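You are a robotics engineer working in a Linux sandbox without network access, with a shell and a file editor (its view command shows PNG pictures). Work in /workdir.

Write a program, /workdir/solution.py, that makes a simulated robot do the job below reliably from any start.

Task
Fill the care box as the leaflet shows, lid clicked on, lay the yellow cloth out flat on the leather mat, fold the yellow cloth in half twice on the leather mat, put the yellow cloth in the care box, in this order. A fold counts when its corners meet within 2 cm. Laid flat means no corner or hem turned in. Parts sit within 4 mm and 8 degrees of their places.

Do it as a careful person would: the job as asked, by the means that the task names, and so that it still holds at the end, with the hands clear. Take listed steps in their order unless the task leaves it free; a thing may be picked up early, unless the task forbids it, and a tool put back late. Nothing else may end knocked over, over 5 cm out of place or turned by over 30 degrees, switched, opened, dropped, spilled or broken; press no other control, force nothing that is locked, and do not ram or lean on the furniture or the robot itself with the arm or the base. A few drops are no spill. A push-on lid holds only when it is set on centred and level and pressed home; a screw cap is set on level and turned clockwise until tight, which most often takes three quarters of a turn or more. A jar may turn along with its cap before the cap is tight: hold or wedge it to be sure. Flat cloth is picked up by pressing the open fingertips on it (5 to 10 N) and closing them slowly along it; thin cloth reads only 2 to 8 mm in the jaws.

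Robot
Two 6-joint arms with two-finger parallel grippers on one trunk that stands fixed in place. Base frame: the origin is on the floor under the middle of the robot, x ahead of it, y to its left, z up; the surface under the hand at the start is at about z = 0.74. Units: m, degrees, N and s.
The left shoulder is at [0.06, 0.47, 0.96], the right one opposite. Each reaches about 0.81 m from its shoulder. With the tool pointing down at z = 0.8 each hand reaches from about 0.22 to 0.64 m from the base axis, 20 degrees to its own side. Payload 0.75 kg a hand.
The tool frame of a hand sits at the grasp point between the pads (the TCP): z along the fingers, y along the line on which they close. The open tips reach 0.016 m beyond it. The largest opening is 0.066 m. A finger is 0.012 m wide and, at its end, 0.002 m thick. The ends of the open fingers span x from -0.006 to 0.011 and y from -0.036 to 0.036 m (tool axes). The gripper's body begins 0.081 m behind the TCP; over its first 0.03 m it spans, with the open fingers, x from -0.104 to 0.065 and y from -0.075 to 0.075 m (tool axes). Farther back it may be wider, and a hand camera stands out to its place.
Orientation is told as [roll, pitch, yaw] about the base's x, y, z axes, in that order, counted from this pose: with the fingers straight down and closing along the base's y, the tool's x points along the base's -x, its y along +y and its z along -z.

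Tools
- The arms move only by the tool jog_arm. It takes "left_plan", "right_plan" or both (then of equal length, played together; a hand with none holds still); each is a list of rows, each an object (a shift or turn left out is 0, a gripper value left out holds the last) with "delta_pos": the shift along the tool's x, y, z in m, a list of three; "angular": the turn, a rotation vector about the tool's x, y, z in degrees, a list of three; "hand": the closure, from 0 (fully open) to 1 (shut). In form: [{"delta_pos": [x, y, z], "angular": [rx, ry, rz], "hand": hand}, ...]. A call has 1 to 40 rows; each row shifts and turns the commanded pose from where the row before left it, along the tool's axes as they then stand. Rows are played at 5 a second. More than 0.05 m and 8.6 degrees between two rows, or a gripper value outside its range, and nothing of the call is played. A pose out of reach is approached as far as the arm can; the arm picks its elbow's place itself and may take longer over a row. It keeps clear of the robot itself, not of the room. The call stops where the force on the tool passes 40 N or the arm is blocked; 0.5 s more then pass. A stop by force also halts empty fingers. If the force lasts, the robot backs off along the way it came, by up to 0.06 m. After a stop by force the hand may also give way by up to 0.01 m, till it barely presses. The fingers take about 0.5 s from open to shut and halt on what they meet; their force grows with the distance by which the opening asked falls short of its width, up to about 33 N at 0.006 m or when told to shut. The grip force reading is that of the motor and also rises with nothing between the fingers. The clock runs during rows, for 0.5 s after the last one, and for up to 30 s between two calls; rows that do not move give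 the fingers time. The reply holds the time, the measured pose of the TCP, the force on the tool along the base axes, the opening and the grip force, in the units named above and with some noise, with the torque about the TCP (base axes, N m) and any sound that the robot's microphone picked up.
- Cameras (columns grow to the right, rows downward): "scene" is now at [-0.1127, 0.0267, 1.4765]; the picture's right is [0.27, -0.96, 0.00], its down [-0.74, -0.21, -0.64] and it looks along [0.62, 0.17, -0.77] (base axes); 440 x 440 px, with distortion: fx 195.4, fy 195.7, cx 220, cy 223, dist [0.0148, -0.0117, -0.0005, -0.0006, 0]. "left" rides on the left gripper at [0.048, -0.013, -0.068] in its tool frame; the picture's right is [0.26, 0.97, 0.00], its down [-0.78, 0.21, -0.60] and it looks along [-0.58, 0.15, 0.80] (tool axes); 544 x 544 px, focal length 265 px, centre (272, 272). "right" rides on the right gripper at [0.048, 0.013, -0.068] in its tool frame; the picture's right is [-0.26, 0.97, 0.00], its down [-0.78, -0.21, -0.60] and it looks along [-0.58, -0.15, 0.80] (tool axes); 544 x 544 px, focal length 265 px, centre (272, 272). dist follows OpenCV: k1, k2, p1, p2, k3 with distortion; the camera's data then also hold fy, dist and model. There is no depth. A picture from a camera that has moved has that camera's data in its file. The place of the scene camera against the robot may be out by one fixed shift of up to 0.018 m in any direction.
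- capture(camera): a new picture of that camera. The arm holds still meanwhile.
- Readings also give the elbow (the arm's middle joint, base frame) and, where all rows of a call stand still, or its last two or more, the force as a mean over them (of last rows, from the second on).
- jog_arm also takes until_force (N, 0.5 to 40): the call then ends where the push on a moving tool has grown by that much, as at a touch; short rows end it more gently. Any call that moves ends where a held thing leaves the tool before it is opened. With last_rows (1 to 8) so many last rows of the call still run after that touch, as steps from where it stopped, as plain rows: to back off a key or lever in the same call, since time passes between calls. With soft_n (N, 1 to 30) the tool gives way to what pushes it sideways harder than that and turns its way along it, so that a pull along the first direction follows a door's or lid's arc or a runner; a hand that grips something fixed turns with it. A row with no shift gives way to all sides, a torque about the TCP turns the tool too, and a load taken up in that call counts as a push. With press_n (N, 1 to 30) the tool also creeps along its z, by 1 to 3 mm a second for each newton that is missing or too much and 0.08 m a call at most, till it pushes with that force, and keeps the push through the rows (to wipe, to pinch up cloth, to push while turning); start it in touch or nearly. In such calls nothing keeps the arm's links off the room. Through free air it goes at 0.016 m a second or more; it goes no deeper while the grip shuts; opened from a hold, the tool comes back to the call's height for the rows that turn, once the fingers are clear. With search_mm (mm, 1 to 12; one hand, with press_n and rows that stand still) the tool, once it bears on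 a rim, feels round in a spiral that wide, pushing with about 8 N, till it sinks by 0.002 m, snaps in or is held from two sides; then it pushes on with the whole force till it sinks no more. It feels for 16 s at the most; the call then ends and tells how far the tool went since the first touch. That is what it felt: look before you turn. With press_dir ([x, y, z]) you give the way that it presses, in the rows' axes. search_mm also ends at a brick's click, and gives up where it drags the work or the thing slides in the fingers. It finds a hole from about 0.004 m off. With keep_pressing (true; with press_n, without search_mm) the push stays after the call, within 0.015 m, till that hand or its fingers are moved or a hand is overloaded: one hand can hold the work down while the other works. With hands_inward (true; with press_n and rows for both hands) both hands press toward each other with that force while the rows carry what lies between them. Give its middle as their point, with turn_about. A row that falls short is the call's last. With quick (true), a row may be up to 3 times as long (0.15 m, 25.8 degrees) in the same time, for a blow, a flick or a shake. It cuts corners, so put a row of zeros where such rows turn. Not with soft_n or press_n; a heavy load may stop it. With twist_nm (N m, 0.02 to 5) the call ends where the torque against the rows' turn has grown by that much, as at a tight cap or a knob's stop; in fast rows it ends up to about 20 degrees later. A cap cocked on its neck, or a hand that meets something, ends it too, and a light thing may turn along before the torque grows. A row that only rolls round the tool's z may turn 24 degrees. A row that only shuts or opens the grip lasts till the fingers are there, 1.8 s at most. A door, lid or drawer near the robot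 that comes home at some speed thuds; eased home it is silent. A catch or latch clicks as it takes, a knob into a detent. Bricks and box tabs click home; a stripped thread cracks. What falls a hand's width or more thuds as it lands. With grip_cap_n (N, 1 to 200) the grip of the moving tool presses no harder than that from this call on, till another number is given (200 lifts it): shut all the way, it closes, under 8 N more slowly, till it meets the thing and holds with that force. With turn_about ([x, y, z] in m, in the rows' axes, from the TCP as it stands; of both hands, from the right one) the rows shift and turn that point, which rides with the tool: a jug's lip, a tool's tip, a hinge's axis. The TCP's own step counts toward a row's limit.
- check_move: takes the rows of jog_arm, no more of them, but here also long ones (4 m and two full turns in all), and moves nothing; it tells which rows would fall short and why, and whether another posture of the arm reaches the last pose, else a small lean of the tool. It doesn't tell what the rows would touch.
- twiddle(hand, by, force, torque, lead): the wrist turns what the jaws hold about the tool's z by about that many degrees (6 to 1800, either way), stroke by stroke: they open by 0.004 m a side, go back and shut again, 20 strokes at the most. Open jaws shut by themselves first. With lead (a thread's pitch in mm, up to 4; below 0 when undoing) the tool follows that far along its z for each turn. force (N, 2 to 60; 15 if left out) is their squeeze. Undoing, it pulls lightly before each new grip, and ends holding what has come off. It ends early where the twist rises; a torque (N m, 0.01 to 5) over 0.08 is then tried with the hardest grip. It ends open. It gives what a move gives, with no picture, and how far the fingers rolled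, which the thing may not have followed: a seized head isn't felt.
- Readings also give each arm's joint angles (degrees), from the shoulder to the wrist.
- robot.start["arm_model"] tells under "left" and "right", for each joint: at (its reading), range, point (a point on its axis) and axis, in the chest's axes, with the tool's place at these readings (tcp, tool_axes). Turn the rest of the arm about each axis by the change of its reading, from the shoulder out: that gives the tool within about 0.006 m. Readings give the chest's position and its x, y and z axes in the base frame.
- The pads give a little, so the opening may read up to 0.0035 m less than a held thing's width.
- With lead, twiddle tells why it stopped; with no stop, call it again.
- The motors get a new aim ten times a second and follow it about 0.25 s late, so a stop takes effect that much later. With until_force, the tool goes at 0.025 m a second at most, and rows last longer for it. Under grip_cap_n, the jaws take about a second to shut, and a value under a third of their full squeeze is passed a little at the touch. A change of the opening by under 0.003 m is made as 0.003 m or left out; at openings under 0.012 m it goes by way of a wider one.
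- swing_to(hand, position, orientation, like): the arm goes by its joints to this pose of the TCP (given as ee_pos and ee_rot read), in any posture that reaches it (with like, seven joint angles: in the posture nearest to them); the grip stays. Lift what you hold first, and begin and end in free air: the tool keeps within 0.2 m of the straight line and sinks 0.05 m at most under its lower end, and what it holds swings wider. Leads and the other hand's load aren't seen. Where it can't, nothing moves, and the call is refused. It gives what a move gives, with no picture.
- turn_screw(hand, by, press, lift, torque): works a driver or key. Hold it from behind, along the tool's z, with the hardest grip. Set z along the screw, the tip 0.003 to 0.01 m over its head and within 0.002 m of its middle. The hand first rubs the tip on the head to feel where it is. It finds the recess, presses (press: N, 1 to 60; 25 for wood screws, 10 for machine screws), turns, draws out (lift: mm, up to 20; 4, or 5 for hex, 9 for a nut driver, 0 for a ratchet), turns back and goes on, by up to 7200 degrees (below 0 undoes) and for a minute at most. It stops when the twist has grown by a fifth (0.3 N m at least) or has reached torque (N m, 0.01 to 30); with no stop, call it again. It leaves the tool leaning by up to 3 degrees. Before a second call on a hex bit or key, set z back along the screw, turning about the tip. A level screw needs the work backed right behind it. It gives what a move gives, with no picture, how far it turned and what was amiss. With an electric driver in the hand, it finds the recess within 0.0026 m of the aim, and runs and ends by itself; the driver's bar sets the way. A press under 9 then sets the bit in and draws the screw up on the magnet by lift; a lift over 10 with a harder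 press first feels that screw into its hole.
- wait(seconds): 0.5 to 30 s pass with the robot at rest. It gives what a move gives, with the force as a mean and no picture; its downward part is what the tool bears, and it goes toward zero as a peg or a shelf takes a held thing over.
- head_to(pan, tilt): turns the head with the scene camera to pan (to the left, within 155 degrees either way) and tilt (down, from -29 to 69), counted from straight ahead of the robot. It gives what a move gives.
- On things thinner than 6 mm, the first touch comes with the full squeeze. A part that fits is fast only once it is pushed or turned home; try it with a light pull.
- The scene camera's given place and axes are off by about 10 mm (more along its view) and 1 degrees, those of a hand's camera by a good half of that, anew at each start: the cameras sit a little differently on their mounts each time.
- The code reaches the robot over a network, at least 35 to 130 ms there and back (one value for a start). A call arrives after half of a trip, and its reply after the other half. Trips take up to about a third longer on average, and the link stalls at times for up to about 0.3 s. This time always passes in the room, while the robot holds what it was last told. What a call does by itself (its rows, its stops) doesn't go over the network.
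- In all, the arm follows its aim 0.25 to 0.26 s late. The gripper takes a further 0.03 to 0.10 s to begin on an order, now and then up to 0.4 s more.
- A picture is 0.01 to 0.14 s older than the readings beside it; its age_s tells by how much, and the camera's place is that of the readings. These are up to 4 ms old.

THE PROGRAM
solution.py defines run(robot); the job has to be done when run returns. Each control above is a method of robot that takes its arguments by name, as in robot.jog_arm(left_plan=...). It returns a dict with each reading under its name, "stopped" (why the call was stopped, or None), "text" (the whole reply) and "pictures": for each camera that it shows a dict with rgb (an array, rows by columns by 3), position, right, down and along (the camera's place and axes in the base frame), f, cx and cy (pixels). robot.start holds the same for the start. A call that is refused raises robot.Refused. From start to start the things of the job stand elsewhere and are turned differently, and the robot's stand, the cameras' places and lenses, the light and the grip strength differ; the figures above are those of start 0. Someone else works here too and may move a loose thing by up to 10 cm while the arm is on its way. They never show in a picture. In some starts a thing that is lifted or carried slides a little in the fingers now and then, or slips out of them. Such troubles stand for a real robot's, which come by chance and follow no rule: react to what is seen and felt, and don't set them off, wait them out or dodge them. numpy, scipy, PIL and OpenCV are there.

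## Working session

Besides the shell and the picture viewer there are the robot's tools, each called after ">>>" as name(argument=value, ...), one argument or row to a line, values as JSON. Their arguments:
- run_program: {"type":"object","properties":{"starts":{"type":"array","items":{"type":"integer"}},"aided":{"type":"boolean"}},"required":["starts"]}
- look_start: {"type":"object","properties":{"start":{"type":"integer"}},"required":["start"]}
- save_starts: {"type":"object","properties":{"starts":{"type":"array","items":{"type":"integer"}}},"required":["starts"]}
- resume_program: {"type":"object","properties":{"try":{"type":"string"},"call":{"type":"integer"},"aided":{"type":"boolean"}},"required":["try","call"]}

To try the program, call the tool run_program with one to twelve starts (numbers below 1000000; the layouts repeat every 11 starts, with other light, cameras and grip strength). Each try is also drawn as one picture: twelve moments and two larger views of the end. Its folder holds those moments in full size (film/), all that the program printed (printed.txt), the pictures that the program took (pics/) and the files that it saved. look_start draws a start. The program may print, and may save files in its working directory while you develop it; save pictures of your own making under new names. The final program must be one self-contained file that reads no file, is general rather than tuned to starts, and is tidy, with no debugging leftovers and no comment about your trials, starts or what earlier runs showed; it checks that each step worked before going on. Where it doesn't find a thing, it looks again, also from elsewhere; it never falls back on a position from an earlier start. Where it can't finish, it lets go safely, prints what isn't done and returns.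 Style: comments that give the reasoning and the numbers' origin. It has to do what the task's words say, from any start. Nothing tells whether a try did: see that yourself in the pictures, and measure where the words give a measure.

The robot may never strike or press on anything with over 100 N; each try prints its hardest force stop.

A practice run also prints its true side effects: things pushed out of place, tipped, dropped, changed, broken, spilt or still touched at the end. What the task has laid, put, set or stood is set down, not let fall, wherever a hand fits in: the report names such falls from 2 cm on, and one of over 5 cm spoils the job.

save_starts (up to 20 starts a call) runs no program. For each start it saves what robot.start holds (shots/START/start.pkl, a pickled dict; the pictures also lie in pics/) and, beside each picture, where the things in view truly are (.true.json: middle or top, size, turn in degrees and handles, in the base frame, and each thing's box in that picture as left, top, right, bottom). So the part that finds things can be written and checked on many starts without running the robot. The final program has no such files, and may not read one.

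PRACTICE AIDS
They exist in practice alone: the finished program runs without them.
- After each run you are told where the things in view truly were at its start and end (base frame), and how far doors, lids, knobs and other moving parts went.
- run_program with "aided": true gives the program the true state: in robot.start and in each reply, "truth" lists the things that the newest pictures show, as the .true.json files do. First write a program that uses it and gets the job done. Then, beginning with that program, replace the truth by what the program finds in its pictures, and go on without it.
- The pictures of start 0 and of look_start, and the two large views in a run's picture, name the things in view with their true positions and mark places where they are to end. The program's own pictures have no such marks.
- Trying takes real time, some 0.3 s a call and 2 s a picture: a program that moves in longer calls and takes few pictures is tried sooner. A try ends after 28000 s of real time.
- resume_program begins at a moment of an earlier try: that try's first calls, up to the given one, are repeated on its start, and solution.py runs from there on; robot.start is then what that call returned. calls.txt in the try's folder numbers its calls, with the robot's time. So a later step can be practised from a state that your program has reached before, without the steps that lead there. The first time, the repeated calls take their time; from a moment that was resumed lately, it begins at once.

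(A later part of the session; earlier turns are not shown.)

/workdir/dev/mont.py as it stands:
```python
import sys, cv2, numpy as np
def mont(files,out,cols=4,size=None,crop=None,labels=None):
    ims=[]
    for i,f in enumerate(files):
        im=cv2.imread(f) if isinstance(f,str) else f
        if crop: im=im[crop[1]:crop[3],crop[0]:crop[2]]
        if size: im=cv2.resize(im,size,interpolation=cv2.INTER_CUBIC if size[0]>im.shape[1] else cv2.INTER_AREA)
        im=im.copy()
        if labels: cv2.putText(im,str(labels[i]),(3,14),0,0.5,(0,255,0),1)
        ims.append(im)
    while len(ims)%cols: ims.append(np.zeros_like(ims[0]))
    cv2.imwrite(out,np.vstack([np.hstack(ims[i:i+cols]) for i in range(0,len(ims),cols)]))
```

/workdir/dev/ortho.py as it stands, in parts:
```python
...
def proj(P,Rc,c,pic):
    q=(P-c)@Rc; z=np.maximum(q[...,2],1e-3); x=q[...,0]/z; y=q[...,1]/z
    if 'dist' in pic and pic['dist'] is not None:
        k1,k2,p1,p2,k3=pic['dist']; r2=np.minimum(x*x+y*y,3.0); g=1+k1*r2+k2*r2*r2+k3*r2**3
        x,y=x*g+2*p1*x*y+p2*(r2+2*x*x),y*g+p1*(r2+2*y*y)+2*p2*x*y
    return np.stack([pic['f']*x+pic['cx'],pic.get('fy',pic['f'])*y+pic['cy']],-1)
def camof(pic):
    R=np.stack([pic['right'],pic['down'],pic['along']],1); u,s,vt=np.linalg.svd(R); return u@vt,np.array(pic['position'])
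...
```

```bash
cd /workdir; cat > dev/kin.py <<'E'
import numpy as np, pickle, time
from scipy.spatial.transform import Rotation as Rot
np.set_printoptions(precision=4,suppress=True,linewidth=200)
FLIP=np.diag([-1.,1.,-1.]); UP=np.array([0,0,1.]); JOINTS=[0,1,3,4,5,6]
def rotv(v):
    a=np.sqrt(v[0]**2+v[1]**2+v[2]**2)
    if a<1e-12: return np.eye(3)
    x,y,z=v[0]/a,v[1]/a,v[2]/a; K=np.array([[0,-z,y],[z,0,-x],[-y,x,0]])
    return np.eye(3)+np.sin(a)*K+(1-np.cos(a))*K@K
def logR(R): return Rot.from_matrix(R).as_rotvec()
def rz(d): return rotv([0,0,np.radians(d)])
def ry(d): return rotv([0,np.radians(d),0])
def rx(d): return rotv([np.radians(d),0,0])
def R_of(rot): return Rot.from_euler('xyz',rot,degrees=True).as_matrix()@FLIP
def ori(yaw,tilt=0,az=None):
    if az is None: az=yaw
    return rz(az)@ry(-tilt)@rz(yaw-az)@FLIP
class Arm:
    def __init__(s,h,start):
        m=start['arm_model'][h]; s.h=h
        s.at=np.radians(m['at'])[JOINTS]; s.range=np.radians(m['range'])[JOINTS]
        s.points=np.array(m['point'])[JOINTS]+start['chest position']; s.axes=np.array(m['axis'])[JOINTS]; s.axes/=np.linalg.norm(s.axes,axis=1)[:,None]
        s.tcp=np.array(m['tcp'])+start['chest position']; u,_,vt=np.linalg.svd(np.array(m['tool_axes']).T); s.R0=u@vt
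        s.shoulder=s.points[1]; s.bias=np.zeros(6); s.mount=np.zeros(6)
    def chain(s,q):
        R=np.eye(3); t=np.zeros(3); pts=[];ax=[]
        for p,a,d in zip(s.points,s.axes,q-s.at):
            pts.append(R@p+t); ax.append(R@a); Rj=rotv(a*d); t=t+R@(p-Rj@p); R=R@Rj
        return R@s.tcp+t,R@s.R0,np.array(pts),np.array(ax)
    def ik(s,p,R,q):
        q=q.copy()
        for i in range(60):
            p1,R1,pts,ax=s.chain(q); e=np.r_[p-p1,0.2*logR(R@R1.T)]
            if np.linalg.norm(e)<2e-5: break
            Jm=np.vstack([np.cross(ax,p1-pts).T,0.2*ax.T]); d=np.linalg.solve(Jm.T@Jm+2e-5*np.eye(6),Jm.T@e)
            q=np.clip(q+d*min(1,0.3/np.abs(d).max()),s.range[:,0],s.range[:,1])
        return q,np.linalg.norm(e)
    def azim(s,p):
        d=np.array(p)[:2]-s.shoulder[:2]; return np.degrees(np.arctan2(d[1],d[0]))
class B:
    def __init__(s,robot,cal=None):
        s.robot=robot; s.r=robot.start; s.log=[]; s.pics=[]
        st=robot.start if 'arm_model' in robot.start else pickle.load(open('/workdir/shots/0/start.pkl','rb'))
        s.arm={h:Arm(h,st) for h in('left','right')}
        if cal:
            for h in cal: s.arm[h].bias=np.radians(cal[h][0]); s.arm[h].mount=np.array(cal[h][1])
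        if 'left_ee_pos' not in s.r: s.r=robot.wait(seconds=0.5)
        s.cmd={h:s.read(h) for h in s.arm}; s.aim={h:s.pose(h) for h in s.arm}; s.off={h:np.zeros(6) for h in s.arm}
        s.truth=robot.start.get('truth')
    def q(s,h): return np.radians(s.r[h+'_joint angles'])[JOINTS]
    def read(s,h): return np.array(s.r[h+'_ee_pos']),R_of(s.r[h+'_ee_rot'])
    def pose(s,h):
        a=s.arm[h]; q=s.q(h); p0,R0=a.chain(q)[:2]; p1,R1=a.chain(q+a.bias)[:2]; p,R=s.read(h)
        return p+p1-p0,R1@R0.T@R
    def rows(s,h,way,hand=None):
        """way: true poses, one per row"""
        a=s.arm[h]; q=s.q(h)+a.bias; out=[]; p0,R0=s.cmd[h]
        for p,R in way:
            q,e=a.ik(np.array(p,float),R,q)
            if e>0.002: print('unreachable',h,p,e)
            p1,R1=a.chain(q-a.bias)[:2]; p1=p1+s.off[h][:3]; R1=rotv(s.off[h][3:])@R1
            out.append({'delta_pos':(R0.T@(p1-p0)).tolist(),'angular':np.degrees(logR(R0.T@R1)).tolist()}); p0,R0=p1,R1
        if hand is not None: out[0]['hand']=hand
        s.cmd[h]=(p0,R0); s.aim[h]=(np.array(way[-1][0],float),way[-1][1])
        return out
    def line(s,h,p,R=None,step=0.035,ang=7.0,n=None):
        p0,R0=s.aim[h]; R=R0 if R is None else R; p=np.array(p,float); rv=logR(R0.T@R)
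        n=n or max(1,int(np.ceil(max(np.linalg.norm(p-p0)/step,np.degrees(np.linalg.norm(rv))/ang))))
        return [(p0+(p-p0)*i/n,R0@rotv(rv*i/n)) for i in range(1,n+1)]
    def sync(s,h): s.cmd[h]=s.read(h); s.aim[h]=s.pose(h); s.off[h]=np.zeros(6)
    def jog(s,plans,**kw):
        n=max(len(v) for v in plans.values())
        plans={h:v+[{}]*(n-len(v)) for h,v in plans.items()}
        for i in range(0,n,40):
            t=time.time()
            s.r=s.robot.jog_arm(**{h+'_plan':v[i:i+40] for h,v in plans.items()},**kw)
            s.log.append({k:v for k,v in s.r.items() if k not in('pictures',)}); s.log[-1]['wall']=time.time()-t
            if s.r['stopped']:
                print('STOP',s.r['stopped'])
                for h in plans: s.sync(h)
                break
        return s.r
    def move(s,h,p,R=None,step=0.035,ang=7.0,hand=None,**kw):
        return s.jog({h:s.rows(h,s.line(h,p,R,step,ang),hand)},**kw)
    def move2(s,L,Rr,step=0.035,ang=7.0,**kw):
        n=max(len(s.line('left',*L,step,ang)),len(s.line('right',*Rr,step,ang)))
        return s.jog({'left':s.rows('left',s.line('left',*L,n=n)),'right':s.rows('right',s.line('right',*Rr,n=n))},**kw)
    def settle(s,h,n=3,tol=0.0015):
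        p,R=s.aim[h]
        for i in range(n):
            pm,Rm=s.pose(h); e=p-pm; er=logR(R@Rm.T)
            if np.linalg.norm(e)<tol and np.linalg.norm(er)<0.01: break
            s.off[h]+=np.r_[e,er]; s.jog({h:s.rows(h,[(p,R)])})
    def grip(s,h,c,n=1,**kw): return s.jog({h:[{'hand':c}]*n},**kw)
    def cap(s,cam,tag=''):
        r=s.robot.capture(camera=cam); pic=dict(r['pictures'][cam]); pic['cam']=cam; pic['tag']=tag
        pic['state']={k:v for k,v in s.r.items() if k not in('pictures','truth','text')}
        pic['truth']=r.get('truth'); s.truth=r.get('truth'); s.pics.append(pic); return pic
    def T(s,name): return [o for o in s.truth if o['name']==name][0]
    def cloth(s,tag=''):
        s.cap('scene',tag); c=s.T('yellow cloth'); print(tag,'cloth',c.get('own_corners'),c.get('lies_open'),c.get('top_z'),{k:v for k,v in c.items() if k not in('own_corners','lies_open','top_z','name','corners','box','centre')})
    def st(s,h,tag=''):
        print(tag,h,'t',s.r['time'],s.pose(h)[0],'F',s.r[h+'_wrist_force'],'w',s.r[h+'_width'],s.r[h+'_finger_force'],'wall %.1f'%s.log[-1]['wall'],{k:v for k,v in s.r.items() if not k.startswith(('left','right','chest','head','t','pic','stopped'))})
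    def save(s):
        pickle.dump({'pics':s.pics,'log':s.log,'start':s.robot.start},open('data.pkl','wb'))
CAL12={'left':([-1.49,0.87,-0.92,2.48,2.37,-1.54],[0,0,0,-0.003,0.005,-0.001]),'right':([1.31,0.51,0.28,-2.04,-3.27,1.93],[0,0,0,-0.004,-0.001,0.001])}
E
cat > solution.py <<'E'
import sys; sys.path.insert(0,'/workdir/dev')
from kin import *
def run(robot):
    b=B(robot,CAL12)
    try: go(b)
    finally: b.save()
def go(b):
    h='right'
    # corner C
    C=np.array([0.49,-0.228,0.74]); p=C+[-0.022,0.0,0.016]
    R=ori(0)
    b.move(h,p+[0,0,0.2],R); b.move(h,p+[0,0,0.06],R,hand=0.45); b.settle(h); b.st(h,'above'); b.cap(h,'above')
    b.move(h,p+[0,0,0.005],R,step=0.015); b.st(h,'near'); b.cap(h)
    b.jog({h:[{}]*6},press_n=7); b.st(h,'pressed'); print(b.r['text']); b.cap(h)
    b.jog({h:[{'hand':c} for c in np.linspace(0.5,1,8)]},press_n=7); b.st(h,'closed'); b.cap(h)
    b.sync(h)
    b.move(h,b.aim[h][0]+[0,0,0.05],step=0.01); b.st(h,'lift'); b.cap(h); b.cloth()
    b.move(h,[0.43,-0.17,0.92],step=0.02); b.st(h,'lift'); b.cap(h); b.cloth()
    b.move(h,[0.38,-0.12,1.05],step=0.02); b.st(h,'lift'); b.cap(h); b.cloth()
    b.move(h,[0.36,-0.1,1.2],ori(20,30),step=0.02); b.st(h,'lift'); b.cap(h); b.cloth()
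E
cat > dev/pv.py <<'E'
import sys,pickle; sys.path.insert(0,'/workdir/dev')
from mont import *
import glob
def show(run,idx=None,cols=5,size=360,cam=None,out='/workdir/dev/m.png',crop=True):
    d=pickle.load(open(glob.glob(f'/workdir/runs/{run}*')[0]+'/data.pkl','rb')); P=list(enumerate(d['pics']))
    if idx is not None: P=[P[i] for i in idx if -len(P)<=i<len(P)]
    if cam: P=[(i,p) for i,p in P if p['cam'] in cam]
    ims=[]
    for i,p in P:
        im=p['rgb'][...,::-1]
        if p['cam']=='scene' and crop:
            from ortho import proj,camof
            u,v=proj(np.array([0.42,0.1,0.85]),*camof(p),p).astype(int); w=int(p['f']*0.55); im=im[max(v-w,0):v+w,max(u-w,0):u+w]
        ims.append(im)
    mont(ims,out,cols=cols,size=(size,size),labels=[f"{i} {p['cam'][0]} {p['tag']}" for i,p in P])
if __name__=='__main__':
    a=sys.argv
    show(a[1],eval(a[2]) if len(a)>2 else None,int(a[3]) if len(a)>3 else 5,int(a[4]) if len(a)>4 else 320,a[5] if len(a)>5 else None)
E
```

```text
(no output)
```

>>> run_program(
  starts=[12],
  aided=true,
)

```text
start 12: the program ran to its end; ended at 29 s after 24 calls; force stops 0; side effects: care cloth is still touched; picture: runs/005_start12/film.png
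truly, at the start (base frame, m): care box middle [0.425, 0.459, 0.752], turned 81.0 degrees; polish tin middle [0.517, -0.023, 0.759], turned -69.0 degrees; polish brush middle [0.651, -0.134, 0.757], turned 77.0 degrees; polish tin lid middle [0.557, -0.11, 0.745], turned 173.0 degrees; yellow cloth middle [0.389, -0.132, 0.758], its own corners [[0.358, -0.022, 0.741], [0.364, -0.124, 0.741], [0.49, -0.229, 0.741], [0.319, -0.151, 0.741]], 24% lying open; leather mat top [0.455, 0.195, 0.742], turned -90.0 degrees; care box top [0.461, 0.453, 0.746], turned 81.0 degrees; long candle arm middle [0.31, -0.595, 0.769], turned -90.0 degrees; candlestick foot middle [0.49, -0.595, 0.819], turned -90.0 degrees; drip pan middle [0.41, -0.355, 0.745], turned -90.0 degrees; drip pan middle [0.315, -0.355, 0.745], turned -90.0 degrees
truly, at the end (base frame, m): care box middle [0.425, 0.459, 0.752], turned 81.0 degrees; polish tin middle [0.517, -0.023, 0.759], turned -69.0 degrees; polish brush middle [0.651, -0.134, 0.757], turned 77.0 degrees; polish tin lid middle [0.557, -0.11, 0.745], turned 173.0 degrees; yellow cloth middle [0.338, -0.104, 0.983], its own corners [[0.323, -0.035, 0.799], [0.363, -0.125, 0.913], [0.373, -0.091, 1.193], [0.394, -0.112, 0.921]], 11% lying open; leather mat top [0.455, 0.195, 0.742], turned -90.0 degrees; care box top [0.461, 0.453, 0.746], turned 81.0 degrees
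above right t 7.3 [ 0.4667 -0.2293  0.8135] F [-1.1, -1.6, -0.9] w 0.036 0.1 wall 0.6 {}
near right t 8.8 [ 0.4691 -0.2283  0.766 ] F [0.0, 0.2, 2.1] w 0.036 0.0 wall 0.9 {}
pressed right t 10.8 [ 0.4702 -0.2276  0.7521] F [-0.2, -0.2, 13.1] w 0.036 0.0 wall 3.0 {}
time: 10.8
left_ee_pos: [0.3783, 0.2932, 1.0349]
left_ee_rot: [0.4, 1.0, -0.1]
left_wrist_force: [-1.4, 1.3, -1.1]
left_mean force: [-1.89, 1.2, -0.9]
left_ft_torque: [0.01, -0.06, 0.01]
left_width: 0.066
left_finger_force: 0.0
left_joint angles: [29.0, 1.8, 0.0, 92.7, 0.1, 86.6, 28.8]
left_elbow: [0.1201, 0.4369, 1.258]
right_ee_pos: [0.4662, -0.2358, 0.7577]
right_ee_rot: [0.5, 2.5, -0.6]
right_wrist_force: [-0.2, -0.2, 13.1]
right_mean force: [0.56, 0.25, 5.07]
right_ft_torque: [-0.3, 0.23, 0.02]
right_width: 0.036
right_finger_force: 0.0
right_joint angles: [29.2, 41.2, 0.0, 87.9, 2.2, 52.9, 28.4]
right_elbow: [0.2719, -0.3519, 1.146]
right joints allow a turn about the tool's z of: [140.0, -200.0]
chest position: [-0.0002, 0.0002, 0.9601]
chest axes: [[1.0, 0.0, 0.0002], [0.0, 1.0, -0.0001], [-0.0002, 0.0001, 1.0]]
head pan, tilt: [14.7, 53.1]
closed right t 19.0 [ 0.4705 -0.2282  0.7523] F [-2.0, -1.6, 8.7] w 0.004 3.5 wall 24.5 {}
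lift right t 21.0 [ 0.463  -0.2326  0.7826] F [2.1, 1.1, -4.5] w 0.002 29.2 wall 5.0 {}
 cloth [[0.359, -0.022, 0.742], [0.366, -0.125, 0.741], [0.479, -0.236, 0.785], [0.322, -0.16, 0.741]] 0.22 0.803 {}
lift right t 23.4 [ 0.4248 -0.1737  0.8997] F [1.9, 1.8, -2.5] w 0.002 29.2 wall 7.8 {}
 cloth [[0.357, -0.024, 0.744], [0.365, -0.125, 0.748], [0.44, -0.176, 0.902], [0.339, -0.174, 0.741]] 0.16 0.903 {}
lift right t 25.9 [ 0.38   -0.1215  1.0331] F [-1.5, -1.1, -2.2] w 0.002 28.8 wall 8.4 {}
 cloth [[0.346, -0.016, 0.741], [0.346, -0.177, 0.78], [0.395, -0.124, 1.035], [0.354, -0.189, 0.79]] 0.14 1.036 {}
lift right t 28.4 [ 0.3609 -0.0972  1.1804] F [1.0, 1.4, -0.7] w 0.002 29.1 wall 6.4 {}
 cloth [[0.321, -0.031, 0.8], [0.364, -0.123, 0.913], [0.373, -0.091, 1.193], [0.395, -0.111, 0.921]] 0.11 1.193 {}
```

```bash
cd /workdir; python3 dev/pv.py 005 'range(12)' 4 400
```

```text
(no output)
```

View /workdir/dev/m.png

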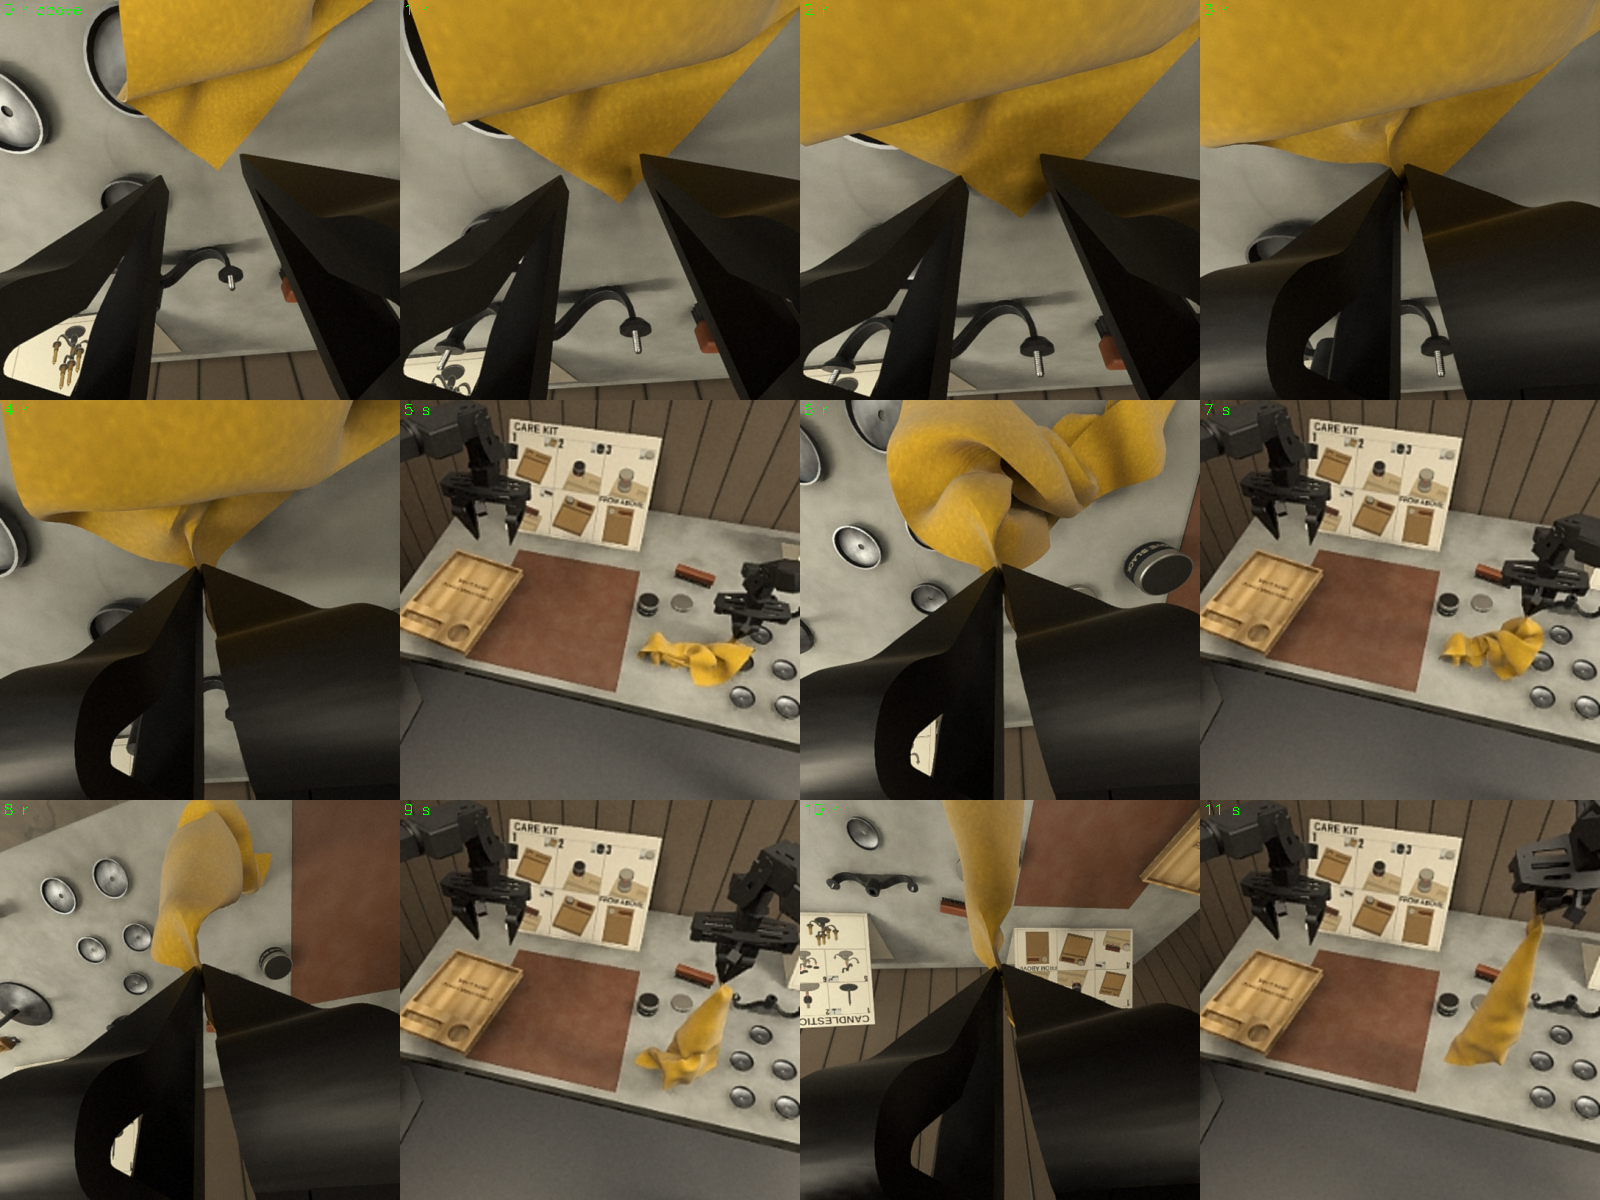

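```bash
cd /workdir; cat >> dev/kin.py <<'E'
def u(d): return np.array([np.cos(np.radians(d)),np.sin(np.radians(d)),0])
def pinch(b,h,p,R,w=0.036,zt=0.74,press=6,n=5,cap=False):
    """p: xy of fingertips"""
    tip=np.array([p[0],p[1],zt]); at=lambda dz: tip+[0,0,dz]-R[:,2]*0.016
    c=1-w/0.066
    b.move(h,at(0.05),R,hand=c); b.move(h,at(0.012),R,step=0.02); b.settle(h,2,0.002)
    if cap: b.cap(h,'near')
    b.move(h,at(0.002),R,step=0.01)
    d=(R.T@-UP).tolist()
    b.jog({h:[{}]*4},press_n=press,press_dir=d); b.st(h,'pressed')
    if cap: b.cap(h,'pressed')
    b.jog({h:[{'hand':c} for c in np.linspace(c,1,n+1)[1:]]},press_n=press,press_dir=d); b.st(h,'closed')
    b.sync(h)
    if cap: b.cap(h,'closed')
E
cat > solution.py <<'E'
import sys; sys.path.insert(0,'/workdir/dev')
from kin import *
def run(robot):
    b=B(robot,CAL12)
    try: go(b)
    finally: b.save()
def go(b):
    C=np.array([0.49,-0.228,0.74]); D=np.array([0.319,-0.151,0.74])
    h='right'; R=ori(175)
    b.move(h,[0.47,-0.23,0.95],ori(90)); b.move(h,[0.47,-0.23,0.85],R)
    pinch(b,h,C-0.022*u(-5),R,cap=True)
    b.move(h,[0.5,-0.24,0.80],step=0.015); b.cloth('C')
    D=np.array(b.T('yellow cloth')['own_corners'][3])
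    h='left'; R=ori(-35,24,-60)
    b.move(h,[0.3,-0.1,0.9],R); b.cap(h)
    pinch(b,h,D+0.022*u(-35),R,cap=True)
    b.move(h,b.aim[h][0]+[0,0.02,0.05],step=0.015); b.cloth('D')
    b.move2(([0.34,0.0,1.0],ori(-45,30,-55)),([0.42,-0.22,1.0],ori(110,20,40)),step=0.025); b.cloth('up')
    b.move2(([0.36,0.14,1.12],ori(-45,35,-45)),([0.36,-0.12,1.12],ori(45,35,45)),step=0.025); b.cloth('up')
    b.move2(([0.56,0.30,1.08],ori(-45,45,-25)),([0.56,0.04,1.08],ori(45,55,45)),step=0.025); b.cloth('over'); b.st('right'); b.st('left'); b.cap('left'); b.cap('right')
    b.move2(([0.56,0.30,1.02],ori(-45,40,-25)),([0.56,0.04,1.02],ori(45,50,45)),step=0.02); b.cloth('touch')
    b.move2(([0.43,0.30,0.89],ori(-45,20,-25)),([0.43,0.04,0.89],ori(45,25,50)),step=0.02); b.cloth('half')
    b.move2(([0.29,0.30,0.765],ori(-45)),([0.29,0.04,0.765],ori(45)),step=0.02); b.cloth('down'); b.cap('left'); b.cap('right')
    b.jog({'left':[{'hand':0.5}]*2,'right':[{'hand':0.5}]*2}); b.cap('left'); b.cap('right')
    b.move2(([0.27,0.32,0.85],ori(-45)),([0.27,0.02,0.85],ori(45)),step=0.02); b.cloth('released'); b.cap('left'); b.cap('right')
E
```

```text
(no output)
```

>>> run_program(
  starts=[12],
  aided=true,
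)

```text
start 12: the program crashed; ended at 21 s after 17 calls; force stops 0; side effects: care cloth is still touched; picture: runs/006_start12/film.png
truly, at the start (base frame, m): care box middle [0.425, 0.459, 0.752], turned 81.0 degrees; polish tin middle [0.517, -0.023, 0.759], turned -69.0 degrees; polish brush middle [0.651, -0.134, 0.757], turned 77.0 degrees; polish tin lid middle [0.557, -0.11, 0.745], turned 173.0 degrees; yellow cloth middle [0.389, -0.132, 0.758], its own corners [[0.358, -0.022, 0.741], [0.364, -0.124, 0.741], [0.49, -0.229, 0.741], [0.319, -0.151, 0.741]], 24% lying open; leather mat top [0.455, 0.195, 0.742], turned -90.0 degrees; care box top [0.461, 0.453, 0.746], turned 81.0 degrees; long candle arm middle [0.31, -0.595, 0.769], turned -90.0 degrees; candlestick foot middle [0.49, -0.595, 0.819], turned -90.0 degrees; drip pan middle [0.41, -0.355, 0.745], turned -90.0 degrees; drip pan middle [0.315, -0.355, 0.745], turned -90.0 degrees
truly, at the end (base frame, m): care box middle [0.425, 0.459, 0.752], turned 81.0 degrees; polish tin middle [0.517, -0.023, 0.759], turned -69.0 degrees; polish brush middle [0.651, -0.134, 0.757], turned 77.0 degrees; polish tin lid middle [0.557, -0.11, 0.745], turned 173.0 degrees; yellow cloth middle [0.405, -0.151, 0.759], its own corners [[0.36, -0.026, 0.744], [0.365, -0.124, 0.744], [0.513, -0.246, 0.775], [0.334, -0.176, 0.741]], 26% lying open; leather mat top [0.455, 0.195, 0.742], turned -90.0 degrees; care box top [0.461, 0.453, 0.746], turned 81.0 degrees; drip pan middle [0.5, -0.307, 0.745], turned -90.0 degrees; drip pan middle [0.41, -0.26, 0.745], turned -90.0 degrees; short candle arm middle [0.585, -0.32, 0.767], turned -90.0 degrees; drip pan middle [0.41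, -0.355, 0.745], turned -90.0 degrees; drip pan middle [0.315, -0.26, 0.745], turned -90.0 degrees; drip pan middle [0.315, -0.355, 0.745], turned -90.0 degrees; candlestick foot middle [0.49, -0.595, 0.819], turned -90.0 degrees; long candle arm middle [0.31, -0.595, 0.769], turned -90.0 degrees
pressed right t 13.0 [ 0.4688 -0.2249  0.7524] F [-0.7, -0.6, 7.6] w 0.036 0.3 wall 2.2 {}
closed right t 15.2 [ 0.47   -0.2252  0.7523] F [-2.9, -1.8, 8.1] w 0.002 26.1 wall 4.9 {}
C cloth [[0.36, -0.026, 0.744], [0.365, -0.124, 0.744], [0.512, -0.247, 0.774], [0.334, -0.175, 0.741]] 0.26 0.786 {}
unreachable left [ 0.3366 -0.1615  0.8285] 0.10608512047615105
unreachable left [ 0.3488 -0.182   0.8046] 0.0723416136632971
Traceback (most recent call last):
  File "solution.py", line 5, in run
    try: go(b)
         ~~^^^
  File "solution.py", line 16, in go
    pinch(b,h,D+0.022*u(-35),R,cap=True)
    ~~~~~^^^^^^^^^^^^^^^^^^^^^^^^^^^^^^^
  File "/workdir/dev/kin.py", line 112, in pinch
    b.move(h,at(0.05),R,hand=c); b.move(h,at(0.012),R,step=0.02); b.settle(h,2,0.002)
    ~~~~~~^^^^^^^^^^^^^^^^^^^^^
  File "/workdir/dev/kin.py", line 84, in move
    return s.jog({h:s.rows(h,s.line(h,p,R,step,ang),hand)},**kw)
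           ~~~~~^^^^^^^^^^^^^^^^^^^^^^^^^^^^^^^^^^^^^^^^^^^^^^^^
  File "/workdir/dev/kin.py", line 76, in jog
    s.r=s.robot.jog_arm(**{h+'_plan':v[i:i+40] for h,v in plans.items()},**kw)
        ~~~~~~~~~~~~~~~^^^^^^^^^^^^^^^^^^^^^^^^^^^^^^^^^^^^^^^^^^^^^^^^^^^^^^^
Refused: row 3 steps farther than a row can; nothing moved
```

```bash
cd /workdir; python3 dev/pv.py 006 'range(24)' 6 300
```

```text
(no output)
```

View /workdir/dev/m.png

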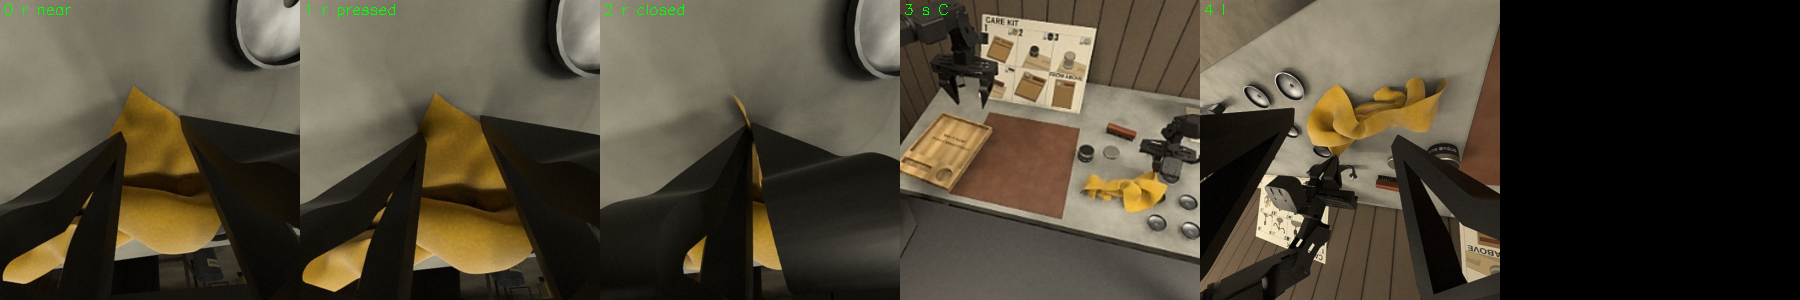

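```bash
cd /workdir; cat > dev/ik2.py <<'E'
import numpy as np
from kin import rotv,FLIP,JOINTS,R_of,logR
def Rz(a): c,s=np.cos(a),np.sin(a); return np.array([[c,-s,0],[s,c,0],[0,0,1.]])
def Ry(a): c,s=np.cos(a),np.sin(a); return np.array([[c,0,s],[0,1.,0],[-s,0,c]])
L1=np.hypot(0.06,0.3); A1=np.arctan2(0.06,0.3); L2=0.3; L3=0.2
def fk(h,q):
    s=-1 if h=='left' else 1; S=np.array([0.06,-0.47*s,0.96]); Z=Rz(s*q[0]); F=Z@Ry(q[1]+q[2])
    R=F@Rz(s*q[3])@Ry(q[4])@Rz(s*q[5]); E=S+L1*(Z@Ry(q[1]+A1))[:,2]; W=E+L2*F[:,2]
    return W+L3*R[:,2],R,E,W
def ik(h,p,R,q0):
    s=-1 if h=='left' else 1; S=np.array([0.06,-0.47*s,0.96]); w=p-L3*R[:,2]-S; az=np.arctan2(w[1],w[0]); d=np.linalg.norm(w); dc=min(d,L1+L2-1e-4)
    bend=np.arccos((dc*dc-L1*L1-L2*L2)/(2*L1*L2)); up=np.arctan2(np.hypot(w[0],w[1]),w[2])-np.arctan2(L2*np.sin(bend),L1+L2*np.cos(bend))
    M=(Rz(az)@Ry(up+bend)).T@R; q5=np.arccos(np.clip(M[2,2],-1,1)); q4=np.arctan2(M[1,2],M[0,2]); q6=np.arctan2(M[2,1],-M[2,0])
    return np.array([s*az,up-A1,bend+A1,s*q4,q5,s*q6]),d
E
cat > dev/sag.py <<'E'
import sys; sys.path.insert(0,'/workdir/dev')
import pickle,numpy as np
from ik2 import *
np.set_printoptions(precision=3,suppress=True,linewidth=200)
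for run in('004_start1','004_start4','004_start12'):
    d=pickle.load(open(f'runs/{run}/data.pkl','rb'))
    for h in('left','right'):
        P=[p for p in d['pics'] if p['cam']==h]; Q=np.radians([p['state'][h+'_joint angles'] for p in P])[:,JOINTS]
        e=np.array([np.r_[fk(h,q)[0]-p['state'][h+'_ee_pos'],logR(fk(h,q)[1].T@R_of(p['state'][h+'_ee_rot']))] for p,q in zip(P,Q)])
        C=np.array([ik(h,*p['cmd'][h],None)[0] for p in P]); E=np.degrees(Q-C)[1:]; D=np.tanh(np.degrees(np.diff(C,axis=0))/2)
        S=np.array([0.06,0.47 if h=='left' else -0.47]); T=[]
        for q in Q[1:]:
            p,R,El,W=fk(h,q); r=lambda x:np.linalg.norm(x[:2]-S); c=(W+p)/2
            T.append([0,0.4*r(El)+0.375*(r(El)+r(W))+0.9*r(c),0.375*(r(W)-r(El))+0.9*(r(c)-r(El)),0,0.9*(r(c)-r(W)),0])
        T=np.array(T)*9.81
        print(run,h,'fkerr',np.abs(e).max(0),e.mean(0)*1000)
        for j in range(6):
            A=np.c_[T[:,j],D[:,j]]; x=np.linalg.lstsq(A,E[:,j],rcond=None)[0]; print('   j',j,x,'res %.2f'%np.std(E[:,j]-A@x),'mean %.2f'%np.mean(E[:,j]-A@x),end='')
        print()
E
python3 dev/sag.py
```

```text
004_start1 left fkerr [0.001 0.001 0.001 0.002 0.003 0.003] [ 0.172 -0.166 -0.399 -0.109 -1.168 -0.803]
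   j 0 [ 0.    -0.097] res 0.14 mean 0.10   j 1 [ 0.054 -0.576] res 0.38 mean -0.02   j 2 [-0.018 -0.426] res 0.32 mean 0.00   j 3 [ 0.    -0.075] res 0.30 mean 0.09   j 4 [-0.354 -0.204] res 0.21 mean 0.09   j 5 [ 0.    -0.227] res 0.20 mean 0.13
004_start1 right fkerr [0.001 0.001 0.001 0.002 0.002 0.002] [ 0.126  0.29  -0.467  0.113 -0.762  0.773]
   j 0 [0.    0.123] res 1.27 mean -1.22   j 1 [-0.3  -0.65] res 1.96 mean -0.00   j 2 [ 1.367 -0.651] res 3.57 mean -0.08   j 3 [ 0.    -0.284] res 0.96 mean 0.01   j 4 [-8.816 -0.251] res 2.35 mean -4.32   j 5 [0.    0.916] res 2.95 mean -6.82
004_start4 left fkerr [0.001 0.001 0.001 0.002 0.003 0.003] [ 0.291 -0.029 -0.402  0.118 -1.017 -0.873]
   j 0 [ 0.    -0.131] res 0.13 mean 0.08   j 1 [ 0.051 -0.517] res 0.38 mean -0.03   j 2 [-0.019 -0.354] res 0.38 mean -0.00   j 3 [ 0.    -0.098] res 0.30 mean -0.04   j 4 [ 0.451 -0.138] res 0.30 mean -0.08   j 5 [ 0.    -0.221] res 0.23 mean 0.09
004_start4 right fkerr [0.001 0.001 0.001 0.002 0.003 0.003] [ 0.14   0.244 -0.519 -0.067 -0.747  1.072]
   j 0 [0.    0.071] res 1.22 mean -1.22   j 1 [-0.126 -0.547] res 1.99 mean -0.02   j 2 [ 1.294 -0.429] res 3.78 mean -0.09   j 3 [0.    0.473] res 0.87 mean -0.98   j 4 [-0.581  0.25 ] res 2.35 mean -4.10   j 5 [0.    0.799] res 2.92 mean -6.49
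004_start12 left fkerr [0.001 0.001 0.001 0.002 0.003 0.003] [ 0.315 -0.102 -0.437  0.202 -1.089 -0.86 ]
   j 0 [ 0.   -0.07] res 0.22 mean 0.08   j 1 [ 0.053 -0.568] res 0.42 mean -0.02   j 2 [-0.005 -0.505] res 0.36 mean 0.00   j 3 [ 0.    -0.098] res 0.29 mean -0.01   j 4 [ 0.278 -0.156] res 0.27 mean -0.01   j 5 [ 0.    -0.232] res 0.26 mean 0.08
004_start12 right fkerr [0.001 0.001 0.001 0.001 0.003 0.003] [ 0.233  0.29  -0.484 -0.216 -0.837  0.968]
   j 0 [0.   0.14] res 1.09 mean -0.97   j 1 [-0.154 -0.719] res 1.88 mean -0.00   j 2 [ 1.406 -0.617] res 3.59 mean -0.07   j 3 [0.    0.448] res 0.80 mean -0.96   j 4 [-0.195  0.18 ] res 2.38 mean -4.43   j 5 [0.    0.686] res 2.60 mean -5.78
```

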